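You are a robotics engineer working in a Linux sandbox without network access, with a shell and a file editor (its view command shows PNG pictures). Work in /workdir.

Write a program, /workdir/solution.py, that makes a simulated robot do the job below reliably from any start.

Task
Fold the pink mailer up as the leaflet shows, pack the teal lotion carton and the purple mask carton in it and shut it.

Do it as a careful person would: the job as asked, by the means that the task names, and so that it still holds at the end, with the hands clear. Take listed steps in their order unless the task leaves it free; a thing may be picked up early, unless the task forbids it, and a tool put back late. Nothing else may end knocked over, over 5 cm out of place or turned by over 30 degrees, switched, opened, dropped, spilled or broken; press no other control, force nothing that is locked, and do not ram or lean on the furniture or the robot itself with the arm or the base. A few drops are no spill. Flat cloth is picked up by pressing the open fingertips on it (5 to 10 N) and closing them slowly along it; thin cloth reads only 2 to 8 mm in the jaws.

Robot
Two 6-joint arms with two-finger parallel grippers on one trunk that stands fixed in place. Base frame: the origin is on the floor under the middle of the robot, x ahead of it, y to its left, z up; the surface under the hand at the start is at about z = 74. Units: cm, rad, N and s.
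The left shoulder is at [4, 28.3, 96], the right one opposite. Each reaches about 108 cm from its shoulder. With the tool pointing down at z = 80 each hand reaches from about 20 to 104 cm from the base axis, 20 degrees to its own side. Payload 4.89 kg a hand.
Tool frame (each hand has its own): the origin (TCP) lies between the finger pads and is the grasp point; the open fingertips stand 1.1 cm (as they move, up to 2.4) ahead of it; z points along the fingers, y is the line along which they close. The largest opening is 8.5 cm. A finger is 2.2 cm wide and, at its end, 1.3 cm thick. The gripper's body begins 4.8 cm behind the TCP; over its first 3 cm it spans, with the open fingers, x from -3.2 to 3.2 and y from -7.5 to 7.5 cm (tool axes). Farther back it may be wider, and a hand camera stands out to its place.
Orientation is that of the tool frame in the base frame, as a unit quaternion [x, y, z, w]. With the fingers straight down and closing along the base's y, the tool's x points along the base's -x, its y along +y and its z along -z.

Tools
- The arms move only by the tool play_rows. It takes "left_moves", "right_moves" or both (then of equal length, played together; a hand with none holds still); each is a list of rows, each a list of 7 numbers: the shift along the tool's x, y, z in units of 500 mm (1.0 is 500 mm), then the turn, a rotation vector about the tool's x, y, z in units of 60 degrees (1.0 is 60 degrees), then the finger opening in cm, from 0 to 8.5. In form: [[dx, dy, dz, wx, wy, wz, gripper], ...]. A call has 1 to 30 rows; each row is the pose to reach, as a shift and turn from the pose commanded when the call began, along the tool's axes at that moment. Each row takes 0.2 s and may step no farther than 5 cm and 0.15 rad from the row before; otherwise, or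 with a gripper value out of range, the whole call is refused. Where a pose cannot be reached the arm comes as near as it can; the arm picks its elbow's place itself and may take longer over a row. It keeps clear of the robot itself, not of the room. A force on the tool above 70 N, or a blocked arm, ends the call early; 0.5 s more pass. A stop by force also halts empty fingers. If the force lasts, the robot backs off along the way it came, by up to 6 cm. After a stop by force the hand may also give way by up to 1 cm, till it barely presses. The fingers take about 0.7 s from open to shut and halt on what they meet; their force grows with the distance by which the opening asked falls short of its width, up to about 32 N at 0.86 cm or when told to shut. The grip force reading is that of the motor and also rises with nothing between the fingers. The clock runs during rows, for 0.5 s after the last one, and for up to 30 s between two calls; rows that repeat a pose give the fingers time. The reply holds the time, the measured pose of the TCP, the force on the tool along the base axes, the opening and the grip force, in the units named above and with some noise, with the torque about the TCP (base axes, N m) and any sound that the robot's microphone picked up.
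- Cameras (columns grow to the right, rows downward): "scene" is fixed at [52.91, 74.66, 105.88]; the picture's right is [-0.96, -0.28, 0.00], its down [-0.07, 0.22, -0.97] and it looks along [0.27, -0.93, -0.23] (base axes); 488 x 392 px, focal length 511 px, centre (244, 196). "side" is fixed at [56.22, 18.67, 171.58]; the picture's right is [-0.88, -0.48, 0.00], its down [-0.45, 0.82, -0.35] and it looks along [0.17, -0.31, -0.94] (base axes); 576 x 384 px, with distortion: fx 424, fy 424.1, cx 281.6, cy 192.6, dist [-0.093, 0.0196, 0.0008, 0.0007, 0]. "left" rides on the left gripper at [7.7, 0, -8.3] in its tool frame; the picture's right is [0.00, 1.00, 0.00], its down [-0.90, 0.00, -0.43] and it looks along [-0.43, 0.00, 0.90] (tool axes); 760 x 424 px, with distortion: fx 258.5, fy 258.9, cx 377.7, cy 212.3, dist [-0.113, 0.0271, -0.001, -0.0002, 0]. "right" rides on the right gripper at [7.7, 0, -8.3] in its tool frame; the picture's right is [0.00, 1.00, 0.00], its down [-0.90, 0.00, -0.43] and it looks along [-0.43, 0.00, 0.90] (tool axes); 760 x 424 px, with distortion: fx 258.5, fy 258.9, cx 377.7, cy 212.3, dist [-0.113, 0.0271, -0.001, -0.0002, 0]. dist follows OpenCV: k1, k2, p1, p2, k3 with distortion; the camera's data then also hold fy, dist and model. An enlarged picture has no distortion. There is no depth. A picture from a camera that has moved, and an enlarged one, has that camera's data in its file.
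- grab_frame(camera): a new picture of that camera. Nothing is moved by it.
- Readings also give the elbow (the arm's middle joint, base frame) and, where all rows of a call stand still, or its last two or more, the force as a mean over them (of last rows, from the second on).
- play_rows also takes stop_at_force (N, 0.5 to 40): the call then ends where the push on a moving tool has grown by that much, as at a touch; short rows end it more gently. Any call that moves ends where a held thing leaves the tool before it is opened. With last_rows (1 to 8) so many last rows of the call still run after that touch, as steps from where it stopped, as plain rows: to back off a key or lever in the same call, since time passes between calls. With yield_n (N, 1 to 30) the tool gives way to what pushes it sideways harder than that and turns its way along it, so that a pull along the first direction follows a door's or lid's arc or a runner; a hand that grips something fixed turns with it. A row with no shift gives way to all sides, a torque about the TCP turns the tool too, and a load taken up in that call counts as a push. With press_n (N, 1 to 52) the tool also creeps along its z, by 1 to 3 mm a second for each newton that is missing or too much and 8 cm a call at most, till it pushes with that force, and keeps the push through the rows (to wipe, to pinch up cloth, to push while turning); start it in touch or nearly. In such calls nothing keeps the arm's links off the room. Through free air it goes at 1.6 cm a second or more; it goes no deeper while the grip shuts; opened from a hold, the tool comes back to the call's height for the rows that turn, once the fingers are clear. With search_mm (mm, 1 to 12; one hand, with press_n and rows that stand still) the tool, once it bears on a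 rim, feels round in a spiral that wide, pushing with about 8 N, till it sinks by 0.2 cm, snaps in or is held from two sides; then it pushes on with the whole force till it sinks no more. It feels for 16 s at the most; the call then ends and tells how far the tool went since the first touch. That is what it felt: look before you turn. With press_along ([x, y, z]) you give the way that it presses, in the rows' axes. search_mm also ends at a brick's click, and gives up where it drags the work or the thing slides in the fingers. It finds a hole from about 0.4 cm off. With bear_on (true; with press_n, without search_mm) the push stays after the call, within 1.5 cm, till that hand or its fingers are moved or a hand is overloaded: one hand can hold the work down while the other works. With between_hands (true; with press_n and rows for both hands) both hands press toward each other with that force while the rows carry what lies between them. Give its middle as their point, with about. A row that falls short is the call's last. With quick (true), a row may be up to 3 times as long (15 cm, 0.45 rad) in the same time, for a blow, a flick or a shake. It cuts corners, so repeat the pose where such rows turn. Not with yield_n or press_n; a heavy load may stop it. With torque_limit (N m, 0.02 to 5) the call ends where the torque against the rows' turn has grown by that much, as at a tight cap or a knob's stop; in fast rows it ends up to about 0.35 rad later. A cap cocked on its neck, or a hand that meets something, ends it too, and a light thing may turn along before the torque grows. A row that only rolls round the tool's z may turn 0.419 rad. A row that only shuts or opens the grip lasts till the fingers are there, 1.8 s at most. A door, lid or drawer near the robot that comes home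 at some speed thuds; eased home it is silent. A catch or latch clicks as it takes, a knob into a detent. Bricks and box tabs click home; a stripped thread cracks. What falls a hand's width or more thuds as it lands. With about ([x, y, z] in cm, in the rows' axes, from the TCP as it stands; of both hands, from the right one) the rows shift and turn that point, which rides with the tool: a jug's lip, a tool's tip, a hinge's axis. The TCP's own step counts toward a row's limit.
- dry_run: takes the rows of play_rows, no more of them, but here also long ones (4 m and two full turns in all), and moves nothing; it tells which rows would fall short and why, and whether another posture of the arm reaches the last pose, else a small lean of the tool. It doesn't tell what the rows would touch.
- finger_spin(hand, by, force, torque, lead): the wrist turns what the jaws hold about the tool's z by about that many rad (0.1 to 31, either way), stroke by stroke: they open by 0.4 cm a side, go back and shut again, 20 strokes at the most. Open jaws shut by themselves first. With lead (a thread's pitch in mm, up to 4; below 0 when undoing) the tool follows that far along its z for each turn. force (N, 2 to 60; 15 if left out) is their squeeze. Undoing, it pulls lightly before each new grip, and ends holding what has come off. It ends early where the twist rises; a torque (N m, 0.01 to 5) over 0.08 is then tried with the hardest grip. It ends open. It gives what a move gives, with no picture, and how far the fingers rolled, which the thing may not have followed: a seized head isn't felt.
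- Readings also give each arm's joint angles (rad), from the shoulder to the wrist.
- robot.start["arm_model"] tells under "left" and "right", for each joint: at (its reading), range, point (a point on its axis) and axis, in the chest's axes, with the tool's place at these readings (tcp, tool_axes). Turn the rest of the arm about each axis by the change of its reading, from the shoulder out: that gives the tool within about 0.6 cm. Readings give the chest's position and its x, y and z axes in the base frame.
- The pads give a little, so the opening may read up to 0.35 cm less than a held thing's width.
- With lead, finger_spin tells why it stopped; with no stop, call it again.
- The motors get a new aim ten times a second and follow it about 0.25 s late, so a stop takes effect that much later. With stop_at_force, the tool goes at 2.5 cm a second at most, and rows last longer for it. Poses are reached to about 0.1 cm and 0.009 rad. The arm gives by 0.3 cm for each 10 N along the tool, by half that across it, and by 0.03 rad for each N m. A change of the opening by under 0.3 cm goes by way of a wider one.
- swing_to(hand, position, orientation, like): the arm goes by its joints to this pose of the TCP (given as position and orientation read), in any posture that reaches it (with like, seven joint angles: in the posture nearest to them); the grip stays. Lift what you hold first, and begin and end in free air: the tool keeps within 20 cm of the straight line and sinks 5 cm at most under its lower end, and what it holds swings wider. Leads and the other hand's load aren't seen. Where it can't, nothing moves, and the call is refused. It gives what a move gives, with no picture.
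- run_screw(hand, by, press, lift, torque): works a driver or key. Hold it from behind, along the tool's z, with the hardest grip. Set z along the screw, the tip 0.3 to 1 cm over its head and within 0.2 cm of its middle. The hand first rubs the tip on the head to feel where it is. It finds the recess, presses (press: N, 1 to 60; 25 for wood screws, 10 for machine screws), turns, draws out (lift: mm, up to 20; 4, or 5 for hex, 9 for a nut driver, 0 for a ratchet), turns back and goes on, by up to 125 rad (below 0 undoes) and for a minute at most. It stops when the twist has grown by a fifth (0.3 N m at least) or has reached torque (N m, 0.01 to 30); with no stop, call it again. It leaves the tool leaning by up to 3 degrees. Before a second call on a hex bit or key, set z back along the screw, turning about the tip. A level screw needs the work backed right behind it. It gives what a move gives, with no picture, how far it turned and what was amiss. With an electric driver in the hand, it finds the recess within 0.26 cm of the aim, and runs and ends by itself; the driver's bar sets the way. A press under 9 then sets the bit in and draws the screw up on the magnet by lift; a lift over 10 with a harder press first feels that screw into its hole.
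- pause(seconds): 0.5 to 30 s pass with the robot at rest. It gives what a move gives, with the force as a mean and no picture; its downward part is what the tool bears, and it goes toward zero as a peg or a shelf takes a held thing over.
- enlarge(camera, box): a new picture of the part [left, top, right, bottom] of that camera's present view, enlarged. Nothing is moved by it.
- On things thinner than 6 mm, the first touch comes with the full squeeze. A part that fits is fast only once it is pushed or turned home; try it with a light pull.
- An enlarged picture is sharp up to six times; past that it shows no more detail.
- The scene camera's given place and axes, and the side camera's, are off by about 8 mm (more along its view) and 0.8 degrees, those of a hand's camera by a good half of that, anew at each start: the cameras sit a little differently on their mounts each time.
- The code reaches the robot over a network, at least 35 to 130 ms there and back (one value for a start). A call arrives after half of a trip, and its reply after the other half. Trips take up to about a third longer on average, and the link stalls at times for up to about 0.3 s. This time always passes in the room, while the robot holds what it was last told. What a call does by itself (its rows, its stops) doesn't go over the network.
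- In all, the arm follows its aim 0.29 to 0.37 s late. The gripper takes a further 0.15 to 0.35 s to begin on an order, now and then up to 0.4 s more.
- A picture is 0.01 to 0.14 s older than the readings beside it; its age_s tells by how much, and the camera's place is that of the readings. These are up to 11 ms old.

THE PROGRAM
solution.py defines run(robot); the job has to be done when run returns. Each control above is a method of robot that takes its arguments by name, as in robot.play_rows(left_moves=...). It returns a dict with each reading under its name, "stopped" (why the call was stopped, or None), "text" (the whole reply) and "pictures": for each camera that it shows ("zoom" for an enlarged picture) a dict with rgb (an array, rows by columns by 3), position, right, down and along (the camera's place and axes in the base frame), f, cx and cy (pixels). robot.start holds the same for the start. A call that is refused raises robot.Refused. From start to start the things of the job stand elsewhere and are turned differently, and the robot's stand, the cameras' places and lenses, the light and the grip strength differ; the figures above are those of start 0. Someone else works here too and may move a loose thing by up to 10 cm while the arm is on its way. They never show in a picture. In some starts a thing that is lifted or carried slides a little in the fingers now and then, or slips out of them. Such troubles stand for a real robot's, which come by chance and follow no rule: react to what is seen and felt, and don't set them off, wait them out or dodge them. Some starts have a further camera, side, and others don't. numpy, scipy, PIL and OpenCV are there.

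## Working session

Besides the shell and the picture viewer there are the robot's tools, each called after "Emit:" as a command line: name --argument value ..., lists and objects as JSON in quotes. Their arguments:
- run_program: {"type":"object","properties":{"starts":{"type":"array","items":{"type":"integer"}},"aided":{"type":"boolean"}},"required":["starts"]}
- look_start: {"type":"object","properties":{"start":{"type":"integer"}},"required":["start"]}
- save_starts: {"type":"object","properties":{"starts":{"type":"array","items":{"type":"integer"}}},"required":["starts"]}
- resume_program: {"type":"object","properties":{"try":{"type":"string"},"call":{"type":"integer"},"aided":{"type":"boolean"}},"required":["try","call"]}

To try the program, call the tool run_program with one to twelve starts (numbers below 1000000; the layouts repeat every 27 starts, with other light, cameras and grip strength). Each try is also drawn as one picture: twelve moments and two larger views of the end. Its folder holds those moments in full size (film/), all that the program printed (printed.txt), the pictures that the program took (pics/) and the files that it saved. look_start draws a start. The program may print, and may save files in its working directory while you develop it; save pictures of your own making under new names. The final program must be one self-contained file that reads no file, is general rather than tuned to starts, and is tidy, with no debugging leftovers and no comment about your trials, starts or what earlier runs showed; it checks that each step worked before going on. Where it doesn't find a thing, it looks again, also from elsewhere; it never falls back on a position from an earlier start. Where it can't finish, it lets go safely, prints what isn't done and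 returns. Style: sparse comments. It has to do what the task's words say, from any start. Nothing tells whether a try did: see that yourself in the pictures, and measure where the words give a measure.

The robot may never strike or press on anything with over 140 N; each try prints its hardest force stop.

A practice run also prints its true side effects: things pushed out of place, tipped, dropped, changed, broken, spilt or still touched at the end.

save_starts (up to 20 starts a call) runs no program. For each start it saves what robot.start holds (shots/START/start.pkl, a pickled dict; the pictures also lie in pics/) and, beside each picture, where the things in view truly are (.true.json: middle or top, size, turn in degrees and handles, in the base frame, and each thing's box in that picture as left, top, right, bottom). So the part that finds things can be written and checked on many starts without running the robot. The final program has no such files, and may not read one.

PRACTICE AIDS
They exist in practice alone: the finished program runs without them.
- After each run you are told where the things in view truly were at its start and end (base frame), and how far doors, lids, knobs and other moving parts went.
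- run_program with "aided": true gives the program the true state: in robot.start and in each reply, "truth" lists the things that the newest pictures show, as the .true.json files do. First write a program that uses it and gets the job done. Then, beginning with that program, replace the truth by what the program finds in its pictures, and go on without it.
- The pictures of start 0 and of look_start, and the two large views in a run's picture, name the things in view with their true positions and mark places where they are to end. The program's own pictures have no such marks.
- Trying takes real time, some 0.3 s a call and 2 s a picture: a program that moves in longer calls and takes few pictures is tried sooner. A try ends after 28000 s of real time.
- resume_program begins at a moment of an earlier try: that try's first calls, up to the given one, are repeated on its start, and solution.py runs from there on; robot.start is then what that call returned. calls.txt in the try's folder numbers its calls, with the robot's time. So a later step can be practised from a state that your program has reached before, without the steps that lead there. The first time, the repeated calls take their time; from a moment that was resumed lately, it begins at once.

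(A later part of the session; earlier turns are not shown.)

View /workdir/m.png

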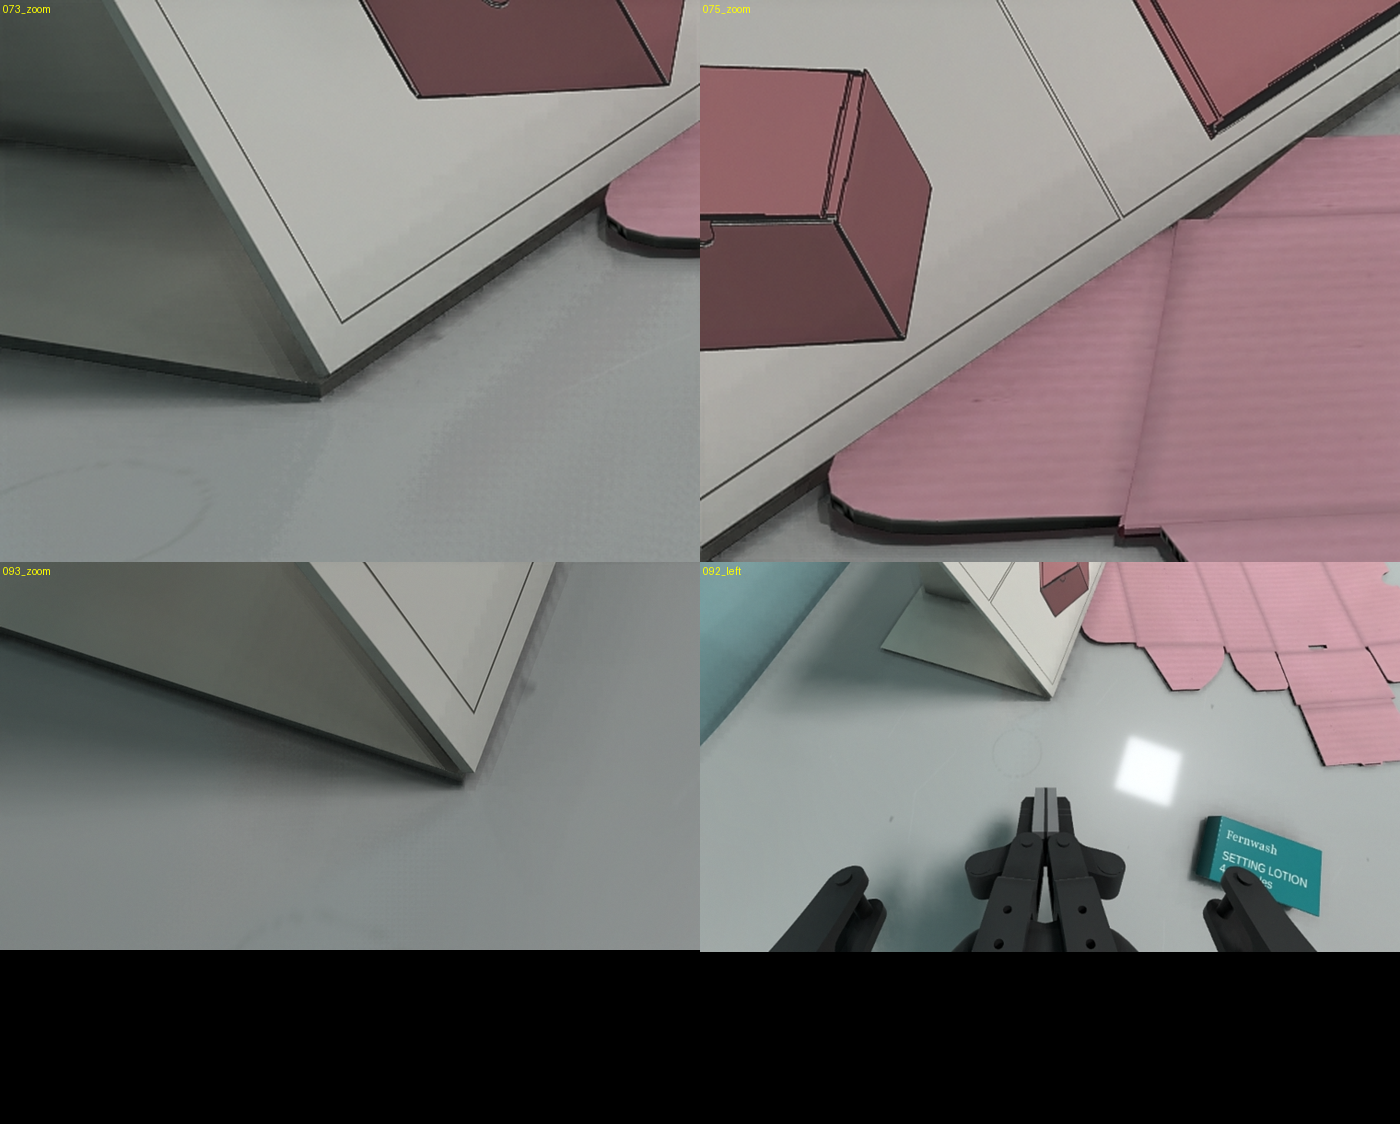

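```bash
cd /workdir && for r in 012_start7 015_start5 016_start5; do echo $r; grep -h "F\[" runs/$r/printed.txt | head -14 | cut -c1-170; done
```

```text
012_start7
015_start5
t7 pressed [76.2, -19.8, 74.2] 76 t0  lF[-0.8  1.4  3.2]g0.00 rF[-1.7 -0.7  3.4]g0.02
t13 slid 14 [array([ 0.37, -0.28, -0.05]), array([ 0.28,  0.22, -0.07])] [71.4, -6.8, 74.2] 90 t0  lF[  5.9 -10.   24.1]g0.00 rF[0.9 0.9 1. ]g0.02
t19 pressed [71.3, -6.4, 74.2] 90 t0  lF[0.3 0.4 7.8]g0.00 rF[-0.7 -0.3  3. ]g0.02
t21 slid 0 [array([-0.27,  0.26, -0.13]), array([ 0.39,  0.2 , -0.05])] [69.8, -4.7, 74.2] 91 t0  lF[ 4.2 -3.1 14.5]g0.00 rF[ 2.5 -2.6  7.1]g0.02
016_start5
```

```bash
cd /workdir; ls; ls dev; wc -l dev/*.py; cat mk.sh
```

```text
__pycache__
chk.py
ck2.py
dev
geo.py
last.sh
lay.py
leaflets.pkl
lg.sh
m.png
m1.png
m1_1.png
m1_2.png
m2.png
mk.sh
mock.py
mont.py
o27.py
ortho.py
pics
reach.py
runs
shots
solution.py
start0
summ.py
t1.py
t2.py
t3.py
t4.py
t5.py
t6.py
t7.py
t8.py
tb.py
vt.py
aid.py
core.py
dbg.py
e1.py
e2.py
e3.py
e4.py
e5.py
e6.py
e7.py
e8.py
e9.py
job.py
kin.py
lib0.py
main.py
p1.py
s1.py
s2.py
see.py
steps.py
steps_old.py
x1.py
x2.py
     6 dev/aid.py
   215 dev/core.py
    74 dev/dbg.py
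    27 dev/e1.py
    14 dev/e2.py
    39 dev/e3.py
    17 dev/e4.py
    37 dev/e5.py
    28 dev/e6.py
    41 dev/e7.py
    33 dev/e8.py
    26 dev/e9.py
   718 dev/job.py
    23 dev/kin.py
    76 dev/lib0.py
    12 dev/main.py
    18 dev/p1.py
    14 dev/s1.py
    10 dev/s2.py
   315 dev/see.py
   311 dev/steps.py
   311 dev/steps_old.py
    19 dev/x1.py
    18 dev/x2.py
  2402 total
#!/bin/bash
# mk.sh FIRST LAST [job.pkl] -> debug build ; mk.sh final
cd /workdir
if [ "$1" = final ]; then cat dev/core.py dev/see.py dev/job.py > solution.py; else
cat dev/core.py dev/see.py dev/job.py dev/dbg.py > solution.py
python3 - "$@" >> solution.py <<'P'
import sys,zlib
import os; a=sys.argv; print(f'FIRST,LAST,MAXCALLS={a[1]},{a[2]},{os.environ.get("N",900)}')
print('import zlib; RESUME=zlib.decompress(%r)'%zlib.compress(open(a[3],'rb').read()) if len(a)>3 else 'RESUME=None')
P
fi
python3 -m py_compile solution.py
```

```bash
cd /workdir; cat dev/core.py
```

```text
import re

import cv2
import numpy as np
from scipy.spatial.transform import Rotation as Rot

HANDS = ('left', 'right')
HAND = {-1: 'left', 1: 'right'}
UP = np.array([0., 0., 1.])
DOWN = np.diag([-1., 1., -1.])
SHUT, OPEN = 0., 8.5
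CARD = .24


class Trouble(Exception):
    pass


def vec(*v):
    return np.array(v, float)


def unit(v):
    return np.asarray(v, float) / np.linalg.norm(v)


def sin(deg):
    return np.sin(np.radians(deg))


def cos(deg):
    return np.cos(np.radians(deg))


def wrap(deg):
    return (deg + 180) % 360 - 180


def rotv(v):
    return cv2.Rodrigues(np.asarray(v, float))[0]


def rz(deg):
    return rotv([0, 0, np.radians(deg)])


def turn_between(a, b):
    return Rot.from_matrix(a.T @ b).as_rotvec()


def split(R):
    """Tool orientation as a lean vector and a roll from straight down."""
    axis = np.cross(UP, -R[:, 2])
    size = np.linalg.norm(axis)
    lean = axis / size * np.arctan2(size, -R[2, 2]) if size > 1e-9 else np.zeros(3)
    Z = rotv(-lean) @ R @ DOWN
    return np.r_[lean[:2], np.arctan2(Z[1, 0], Z[0, 0])]


def join(a):
    return rotv([a[0], a[1], 0]) @ rotv([0, 0, a[2]]) @ DOWN


def tip_length(grip):
    return np.sqrt(5.7 ** 2 - max(grip / 2 - .68, 0) ** 2) - 3.31


def tip(point, R, grip=SHUT):
    """Pose that puts the middle of the fingertips at the point."""
    return point - R[:, 2] * tip_length(grip), R, grip


def against(point, normal, R, grip=SHUT):
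    """Pose in which the fingertips just touch the face with this outward normal."""
    x, y, z = np.abs(normal @ R)
    return tip(point + normal * (1.1 * x + grip / 2 * y + max(.75 * y, 1.3 * y - .6 * z)), R, grip)


def shifted(pose, by):
    return pose[0] + by, pose[1], pose[2]


def backed(pose, by):
    return shifted(pose, -by * pose[1][:, 2])


def swung(pose, pivot, axis, deg):
    R = rotv(axis * np.radians(deg))
    return pivot + R @ (pose[0] - pivot), R @ pose[1], pose[2]


def as_row(start, pose):
    shift, turn = (pose[0] - start[0]) @ start[1] / 50, turn_between(start[1], pose[1]) / np.radians(60)
    return [float(v) for v in (*shift, *turn, np.clip(pose[2], SHUT, OPEN))]


class Place:
    """Frame on the table: x to the right (mirrored for side -1), y ahead, z up."""

    def __init__(self, origin, yaw=-90., side=1):
        self.origin, self.yaw, self.side = np.asarray(origin, float), yaw, side
        self.axes = rz(yaw) @ np.diag([side, 1., 1.])

    def on(self, side):
        return Place(self.origin, self.yaw, side)

    def at(self, *p):
        return self.origin + self.axes @ vec(*p)

    def dir(self, *v):
        return self.axes @ vec(*v)

    def local(self, p):
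        return (np.asarray(p) - self.origin) @ self.axes

    def tool(self, toward=0., lean=0., roll=0.):
        """Tool leaning toward an azimuth; at roll 0 its camera is on the near side, at 90 toward +x."""
        axis = np.cross(UP, self.dir(cos(toward), sin(toward), 0))
        return rotv(axis * np.radians(lean)) @ rz(self.yaw + 90 + self.side * roll) @ DOWN


class Arms:
    def __init__(self, robot):
        self.robot, self.last = robot, robot.start
        self.aim = {}
        for h in HANDS:
            grip = self.opening(h)
            self.aim[h] = (*self.pose(h), min(grip, OPEN) if grip > .45 else SHUT)

    def pose(self, h):
        return vec(*self.last[h + '_position']), Rot.from_quat(self.last[h + '_orientation']).as_matrix()

    def opening(self, h):
        return self.last[h + '_opening']

    def force(self, h):
        return vec(*self.last.get(h + '_mean force', self.last[h + '_ft_force']))

    def rows(self, ways, step, turn):
        now = {h: self.aim[h] for h in ways}
        rows = {h: [] for h in ways}
        for k in range(max(map(len, ways.values()))):
            goal = {h: w[min(k, len(w) - 1)] for h, w in ways.items()}
            ends = {h: (split(now[h][1]), split(goal[h][1])) for h in ways}
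            n = max(max(np.linalg.norm(goal[h][0] - now[h][0]) / step, np.linalg.norm(b - a) * 1.15 / turn)
                    for h, (a, b) in ends.items())
            n = max(1, int(np.ceil(n - 1e-6)))
            for h, (a, b) in ends.items():
                (p, _, g), (q, _, e) = now[h], goal[h]
                rows[h] += [(p + (q - p) * t, join(a + (b - a) * t), g + (e - g) * t) for t in np.arange(1, n + 1) / n]
            now = goal
        return rows

    def move(self, ways, step=3.5, turn=.14, settle=0, carrying=False, **options):
        """Play waypoints (position, orientation, opening) per hand; returns why it stopped, if it did."""
        rows = {h: r + r[-1:] * settle for h, r in self.rows(ways, step, turn).items()}
        while any(rows.values()):
            moves = {h + '_moves': [as_row(self.aim[h], pose) for pose in r[:30]] for h, r in rows.items()}
            self.last = reply = self.robot.play_rows(**moves, **options)
            stopped, played = reply['stopped'], max(map(len, moves.values()))
            if stopped:
                row = re.search(r'row (\d+)', stopped)
                played = min(played, int(row.group(1))) if row else played
            elif any('out of reach' in key for key in reply):
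                stopped = 'out of reach'
            for h, r in rows.items():
                goal = r[played - 1]
                self.aim[h] = (*self.pose(h), goal[2]) if stopped or 'press_n' in options else goal
            if stopped and (carrying or 'left the tool' not in stopped):
                return stopped
            if stopped:
                rows = self.rows({h: r[played - 1:] for h, r in rows.items()}, step * 1.01, turn * 1.01)
            else:
                rows = {h: r[played:] for h, r in rows.items()}

    def run(self, ways, **options):
        stopped = self.move(ways, **options)
        if stopped:
            raise Trouble(f'a move was stopped: {stopped}')

    def go(self, h, *way, **options):
        self.run({h: way}, **options)

    def both(self, left, right, **options):
        self.run({'left': left, 'right': right}, **options)

    def touch(self, h, *way, newtons=3, step=.35):
        return bool(self.move({h: way}, step=step, stop_at_force=newtons))

    def ease(self, h, *way, newtons=5):
        """Move slowly through what should be free air."""
        if self.touch(h, *way, newtons=newtons, step=1):
            raise Trouble(f'the {h} hand met something unexpected')

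    def reaches(self, h, *way):
        rows = self.rows({h: way}, 60, .8)[h]
        try:
            return 'every row is in reach' in self.robot.dry_run(**{h + '_moves': [as_row(self.aim[h], r) for r in rows]})['text']
        except self.robot.Refused:
            return False

    def grip(self, h, opening):
        self.go(h, (*self.aim[h][:2], opening), settle=1)
        return self.opening(h)

    def shift(self, h, by, **options):
        return self.go(h, shifted(self.aim[h], by), **options)

    def wait(self, seconds):
        self.last = self.robot.pause(seconds=seconds)

    def bear(self, h, newtons):
        """Press straight down and keep pressing."""
        along = [float(v) for v in -UP @ self.aim[h][1]]
        self.go(h, self.aim[h], settle=6, press_n=newtons, press_along=along, bear_on=True)
```

```bash
cd /workdir; cat dev/see.py
```

```text
def mirrored(half):
    return half + [(-x, y) for x, y in half[::-1]]


def mailer_panels():
    """Name: (parent, point on the crease, way out from it, outline in the flat blank)."""
    panels = {
        'base': (None, None, None, mirrored([(8.82, -5.15), (8.82, 5.15)])),
        'front': ('base', (0, -5.15), (0, -1), mirrored([(8.6, -5.15), (8.6, -11.27), (1.2, -11.27), (.4, -10.4)])),
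        'back': ('base', (0, 5.15), (0, 1), mirrored([(8.6, 5.15), (8.6, 11.3)])),
        'lid': ('back', (0, 11.24), (0, 1), mirrored([(7.8, 11.24), (7.8, 21.25)])),
        'flap': ('lid', (0, 21.2), (0, 1), mirrored([(7.35, 21.2), (7.3, 24.9), (7., 25.7), (6.4, 26.25), (5.5, 26.5)]))}
    ear = [(8.49, 5.5), (12.9, 5.5), (13.3, 5.9), (13.3, 9.5), (10.8, 10.9), (8.49, 11.1)]
    wing = [(7.7, 11.45), (9.1, 11.75), (10.4, 12.6), (11.7, 13.95), (12.95, 15.7), (12.95, 18.65), (7.7, 20.55)]
    for side, name in HAND.items():
        for part, parent, outline in (
                ('front ear', 'front', [(x, -y) for x, y in ear]), ('back ear', 'back', ear), ('wing', 'lid', wing),
                ('outer', 'base', [(8.82, -5.27), (15, -5.27), (15, 5.27), (8.82, 5.27)]),
                ('top', name + ' outer', [(14.92, -4.92), (15.6, -4.92), (15.6, 4.92), (14.92, 4.92)]),
                ('inner', name + ' top', [(15.6, -4.92), (21.47, -4.62), (21.47, 4.62), (15.6, 4.92)])):
            panels[f'{name} {part}'] = parent, (side * outline[0][0], 0), (side, 0), [(side * x, y) for x, y in outline]
    return panels


PANELS = mailer_panels()


class Shape:
    """Flat faces whose place follows from a state: x, y, z, yaw, pitch, roll and crease angles."""

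    def __init__(self, colour, thickness=0.):
        self.colour, self.thickness = colour, thickness
        faces = self.faces({})
        self.first = np.cumsum([0] + [len(f) for f in faces[:-1]])
        marks = [(k, first + i, first + (i + 1) % len(face), t)
                 for k, (face, first) in enumerate(zip(faces, self.first)) for i in range(len(face))
                 for t in np.linspace(0, 1, int(np.linalg.norm(face[(i + 1) % len(face)] - face[i]) / .45) + 1, endpoint=False)]
        self.face, self.start, self.end, self.part = (np.array(column) for column in zip(*marks))

    def corners(self, state):
        R = rz(state['yaw']) @ rotv(np.radians([state.get('roll', 0), state.get('pitch', 0), 0]))
        return np.vstack(self.faces(state)) @ R.T + vec(state['x'], state['y'], state['z'])

    def rim(self, state):
        corners = self.corners(state)
        return corners[self.start] + self.part[:, None] * (corners[self.end] - corners[self.start])

    def skin(self, state, view):
        """Shift from each rim point to the surface that the camera sees, and the rim's direction."""
        corners = self.corners(state)
        a, b, c = (corners[self.first + i] for i in range(3))
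        normals = np.cross(b - a, c - a)
        normals *= (np.sign(((view.position - a) * normals).sum(1)) / np.linalg.norm(normals, axis=1))[:, None]
        return normals[self.face] * self.thickness / 2, corners[self.end] - corners[self.start]

    def silhouette(self, pixels, size, scale=1):
        mask = np.zeros([n * scale for n in size], np.uint8)
        fixed = np.round(((np.clip(pixels, -999, 1999) + .5) * scale - .5) * 8).astype(np.int32)
        for k in range(len(self.first)):
            cv2.fillPoly(mask, [fixed[self.face == k]], 1, shift=3)
        return mask


class Mailer(Shape):
    def frames(self, state):
        frames = {}
        for name, (parent, point, way, _) in PANELS.items():
            R, t = frames[parent] if parent else (np.eye(3), UP * CARD / 2)
            if state.get(name):
                fold, pivot = rotv(vec(way[1], -way[0], 0) * np.radians(state[name])), vec(*point, 0)
                R, t = R @ fold, R @ (pivot - fold @ pivot) + t
            frames[name] = R, t
        return frames

    def faces(self, state):
        return [np.array(PANELS[name][3]) @ R[:, :2].T + t for name, (R, t) in self.frames(state).items()]

    def point(self, state, panel, x, y):
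        """Where a point of the flat blank has gone."""
        R, t = self.frames(state)[panel]
        return place_of(state).at(*(R @ vec(x, y, 0) + t))


class Carton(Shape):
    def __init__(self, name, colour, lean, *size):
        self.name, self.lean, self.size, self.width = name, lean, vec(*size), size[1]
        super().__init__(colour)

    def faces(self, state):
        ring = np.array([(1, 1, 0), (-1, 1, 0), (-1, -1, 0), (1, -1, 0)]) * self.size / 2
        low, high = ring, ring + UP * self.size[2]
        return [high] + [np.array([low[i - 1], low[i], high[i], high[i - 1]]) for i in range(4)]


class Leaflet(Shape):
    """The three largest drawings on the sloping board; its origin is the middle of the lower edge."""
    width, depth, slope = 42, 18, 61
    drawings = ([(4.3, 1), (15.7, 1), (15.7, 7.8), (4.3, 7.8)],
                [(-15.3, 6.4), (-12.3, 8.5), (-5.2, 5.8), (-5.2, 3.2), (-8.1, 1.1), (-15.3, 3.8)],
                [(.2, 14.6), (2.8, 16.7), (9.2, 14.5), (9.2, 12.2), (6.6, 10.2), (.2, 12.6)])

    def faces(self, state):
        return [np.array(outline) @ [[1, 0, 0], [0, cos(self.slope), sin(self.slope)]] + .4 * UP for outline in self.drawings]


MAILER, LEAFLET = Mailer('pink', CARD), Leaflet('pink')
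TEAL = Carton('teal lotion carton', 'teal', 10, 9, 5, 1.8)
PURPLE = Carton('purple mask carton', 'purple', 0, 11, 3.4, 1.9)


def place_of(state):
    return Place([state['x'], state['y'], state['z']], state['yaw'])


def state_of(place):
    return dict(zip('xyz', map(float, place.origin)), yaw=place.yaw)


def ramp(x, low, high):
    return np.clip((x - low) / (high - low), 0, 1).astype(np.float32)


def sample(image, pixels, outside=0.):
    flat = pixels.reshape(-1, pixels.shape[-2], 2).astype(np.float32)
    return np.vstack([cv2.remap(image, rows, None, cv2.INTER_LINEAR, borderValue=outside)
                      for rows in np.array_split(flat, len(flat) // 30000 + 1)]).reshape(pixels.shape[:-1])


class Camera:
    def __init__(self):
        self.mount, self.white = np.zeros(6), None


class View:
    def __init__(self, picture, camera):
        self.camera, self.position = camera, vec(*picture['position'])
        self.axes = np.array([picture['right'], picture['down'], picture['along']], float).T
        self.lens = picture['f'], picture.get('fy', picture['f']), picture['cx'], picture['cy'], *picture.get('dist', [0] * 5)
        rgb = cv2.GaussianBlur(picture['rgb'].astype(np.float32), (0, 0), .6)
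        if camera.white is None:
            tint = np.log((rgb + 8) / (rgb[..., 1:2] + 8))
            grey = (np.abs(tint).max(2) < .22) & (rgb[..., 1] > np.median(rgb[..., 1]))
            camera.white = np.median(rgb[grey], axis=0)
        r, g, b = cv2.split(rgb / camera.white)
        self.light, self.red, self.blue = (r + g + b) / 3, np.log((r + .05) / (g + .05)), np.log((b + .05) / (g + .05))
        dark = cv2.morphologyEx((np.maximum(np.maximum(r, g), b) < .3).astype(np.uint8), cv2.MORPH_OPEN, np.ones((7, 7)))
        dark &= (np.abs(self.red) < .3) & (np.abs(self.blue) < .3)
        self.hidden = cv2.dilate(cv2.morphologyEx(dark, cv2.MORPH_CLOSE, np.ones((15, 15))), np.ones((5, 5))).astype(np.float32)
        self.colours = {
            'pink': (ramp(self.red, .1, .2) * ramp(self.red, .95, .8) * ramp(self.blue, .34, .24), r - g),
            'teal': (ramp(self.red, -.25, -.55) * ramp(np.abs(self.blue), .4, .3), (g - r) / (self.light + .6)),
            'purple': (ramp(self.blue - .3 * np.abs(self.red), .12, .3) * ramp(self.red, -.05, .05), (b - g) / (self.light + .6))}

    def project(self, points):
        fx, fy, cx, cy, k1, k2, p1, p2, k3 = self.lens
        mount = self.camera.mount
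        axes, origin = self.axes @ rotv(mount[3:]), self.position + self.axes @ mount[:3]
        x, y, z = np.moveaxis((points - origin.astype(points.dtype)) @ axes.astype(points.dtype), -1, 0)
        z = np.maximum(z, .35 * np.hypot(x, y) + 1e-3)
        x, y = x / z, y / z
        r = x * x + y * y
        k = 1 + r * (k1 + r * (k2 + r * k3)) + 2 * (p1 * y + p2 * x)
        return np.stack([fx * (x * k + p2 * r) + cx, fy * (y * k + p1 * r) + cy], -1)

    def votes(self, colour):
        return (2 * self.colours[colour][0] - 1) * (1 - self.hidden)


def border(shape, state, view):
    """Rim points on the outline of the shape in this view, with their pixels and outward normals."""
    skin, along = shape.skin(state, view)
    rim = shape.rim(state) + skin
    pixels = view.project(rim)
    normals = (view.project(rim + .01 * along) - pixels) @ [[0, 1], [-1, 0]]
    normals /= np.linalg.norm(normals, axis=1)[:, None] + 1e-9
    mask = shape.silhouette(pixels, view.hidden.shape, 3)

    def covered(by):
        return sample(mask, (pixels + by * normals)[None] * 3 + 1, 1)[0] > 0

    normals[covered(.9)] *= -1
    keep = np.flatnonzero(covered(-2.5) & ~covered(.9) & ~covered(3.5) & (shape.part > 0))
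    return keep, skin[keep], pixels[keep], normals[keep]


def edges(shape, state, view, reach):
    """Where the colour really ends, along the normals of the shape's outline."""
    keep, skin, pixels, normals = border(shape, state, view)
    if not len(keep):
        return keep, skin, pixels, normals, 0
    steps = np.arange(-reach - 3, reach + 3.1, .5)
    zoom = np.maximum(1, 28 / np.linalg.norm(shape.rim(state)[keep] - view.position, axis=1))[:, None]
    lines = pixels[:, None] + steps[:, None] * (normals * zoom)[:, None]
    member, level = (sample(image, lines) for image in view.colours[shape.colour])
    hidden = sample(view.hidden, lines, 1)
    fall = level[:, 4:-8] - level[:, 8:-4]
    fits = (member[:, 1:-11] > .5) & (member[:, 11:-1] < .5) & (hidden[:, 1:-11] + hidden[:, 11:-1] == 0)
    best = np.argmax(fall * fits * (1 - .5 * np.abs(steps[6:-6]) / reach), axis=1)
    near = np.abs(np.arange(fall.shape[1]) - best[:, None]) <= 3
    weights = np.maximum(fall - .4 * (fall * near).max(1)[:, None], 0) * near + 1e-9
    found = pixels + normals * zoom * (weights @ steps[6:-6] / weights.sum(1))[:, None]
    good = fits[np.arange(len(best)), best]
    return keep[good], skin[good], found[good], (normals / zoom)[good], (hidden[:, np.abs(steps) < 3].max(1) == 0).sum()


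def fit(shape, views, guess, spread, calibrate=False, reaches=(12, 8, 6, 4, 3, 3)):
    """Refine the entries of the state named in spread; also gives the share of the outline that matches."""
    names, cameras = list(spread), list({id(v.camera): v.camera for v in views}.values()) if calibrate else []
    sigma = np.r_[[spread[n] for n in names], np.tile([.5, .5, .5, .01, .01, .01], len(cameras))]
    prior = np.r_[[guess.get(n, 0) for n in names], np.zeros(6 * len(cameras))]
    now = np.zeros(len(sigma))

    def state_at(scaled):
        values = prior + scaled * sigma
        for camera, mount in zip(cameras, values[len(names):].reshape(-1, 6)):
            camera.mount = mount
        return {**guess, **dict(zip(names, map(float, values)))}

    def misses(scaled):
        rim = shape.rim(state_at(scaled))
        return np.concatenate([((view.project(rim[keep] + skin) - found) * normals).sum(1)
                               for view, (keep, skin, found, normals, _) in zip(views, seen)])

    for reach in reaches:
        seen = [edges(shape, state_at(now), view, reach) for view in views]
        miss = misses(now)
        slopes = np.column_stack([(misses(now + 1e-3 * e) - miss) / 1e-3 for e in np.eye(len(now))])
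        step = np.zeros(len(now))
        for _ in range(4):
            weights = .2 / (1 + ((miss + slopes @ step) / (reach / 5)) ** 2)
            step = -np.linalg.solve(slopes.T * weights @ slopes + np.eye(len(now)), slopes.T @ (weights * miss) + now)
        now += step
    matched = (np.abs(misses(now)) < 1.5).sum()
    return state_at(now), matched / max(sum(s[-1] for s in seen), 40)


def search(shape, views, state, xs, ys, yaws):
    """Coarse place of a shape: its colour just inside the outline and none just outside."""
    grid = np.stack(np.meshgrid(xs, ys, 0.), -1).reshape(-1, 1, 3).astype(np.float32)
    score, local = np.zeros((len(yaws), len(grid))), {**state, 'x': 0, 'y': 0, 'yaw': 0}
    rim = shape.rim(local)
    for view in views:
        keep, _, pixels, normals = border(shape, state, view)
        pick = slice(None, None, len(keep) // 70 + 1)
        keep, normals, placed = keep[pick], normals[pick], shape.rim(state)[keep[pick]]
        ray = placed - view.position
        ray /= np.linalg.norm(ray, axis=1)[:, None]
        out = normals @ view.axes[:, :2].T
        out -= ray * (out[:, 2] / np.minimum(ray[:, 2], -.3))[:, None]
        out = 1.2 * out / np.linalg.norm(out, axis=1)[:, None] @ rz(state['yaw'])
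        points, signs = np.vstack([rim[keep] - out, rim[keep] + out]), np.repeat([1., -1.], len(keep))
        votes = cv2.GaussianBlur(view.votes(shape.colour), (0, 0), 2)
        for k, yaw in enumerate(yaws if len(keep) else ()):
            score[k] += sample(votes, view.project(grid + (points @ rz(yaw).T).astype(np.float32))) @ signs / len(signs)
    k, i = np.unravel_index(score.argmax(), score.shape)
    return {**state, 'x': float(grid[i, 0, 0]), 'y': float(grid[i, 0, 1]), 'yaw': float(yaws[k])}


def agreement(shape, views, state):
    """Area in square cm by which the shape's colour outweighs other colours within its outline."""
    rim, total = shape.rim(state), 0.
    for view in views:
        mask = shape.silhouette(view.project(rim), view.hidden.shape)
        total += view.votes(shape.colour)[mask > 0].sum() * (np.linalg.norm(rim.mean(0) - view.position) / view.lens[0]) ** 2
    return total


def table_edge(views, top):
    """The table's near edge: a step in colour that runs across the robot's front in every view."""
    xs = np.arange(40, 85, .1)
    grid = np.stack(np.meshgrid(xs, np.arange(-45, 45, .5), top), -1)[:, :, 0]
    score = np.zeros(len(xs) - 8)
    for view in views:
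        pixels = view.project(grid)
        masked = sample(np.maximum(view.hidden, view.colours['pink'][0]), pixels, 1) > .3
        planes = np.stack([sample(p, pixels) for p in (np.log(view.light + .05), 2 * view.red, 2 * view.blue)], -1)
        steps = np.ma.array(np.linalg.norm(planes[:, 8:] - planes[:, :-8], axis=2), mask=masked[:, 8:] | masked[:, :-8])
        score += np.log(np.where(steps.count(0) > 50, np.ma.median(steps, 0).filled(0), 0) + .03)
    score = np.maximum(score - np.median(score), 0)
    near = np.abs(xs[4:-4] - xs[4:-4][score.argmax()]) < .9
    weights = np.maximum(score - .6 * score.max(), 0) * near
    return float(xs[4:-4] @ weights / weights.sum()) if score.max() > .5 * len(views) else None


class Plan:
    """Map of the table in half-centimetre cells."""
    grid = np.stack(np.meshgrid(np.arange(40, 115, .5), np.arange(-75, 75, .5)), -1)
    x, y = grid[..., 0], grid[..., 1]

    @classmethod
    def cells(cls, points):
        return (points[..., :2] - cls.grid[0, 0]) * 2

    @classmethod
    def cover(cls, shape, state):
        return shape.silhouette(cls.cells(shape.rim(state)), cls.x.shape) > 0

    @classmethod
    def local(cls, place):
        return np.moveaxis((cls.grid - place.origin[:2]) @ place.axes[:2, :2], -1, 0)

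    @staticmethod
    def distance(mask):
        return cv2.distanceTransform((~mask).astype(np.uint8), cv2.DIST_L2, 5) / 2

    @classmethod
    def clutter(cls, views, top, known):
        """Cells that no view shows as bare table, apart from the known things."""
        bare = cls.distance(known) < 2
        for view in views:
            plain = (np.abs(view.red) < .16) & (np.abs(view.blue) < .16) & (view.light > .5)
            bare |= sample(plain.astype(np.float32), view.project(np.dstack([cls.grid, 0 * cls.x + top]))) > .5
        return cv2.morphologyEx((~bare).astype(np.uint8), cv2.MORPH_OPEN, np.ones((3, 3))) > 0
```

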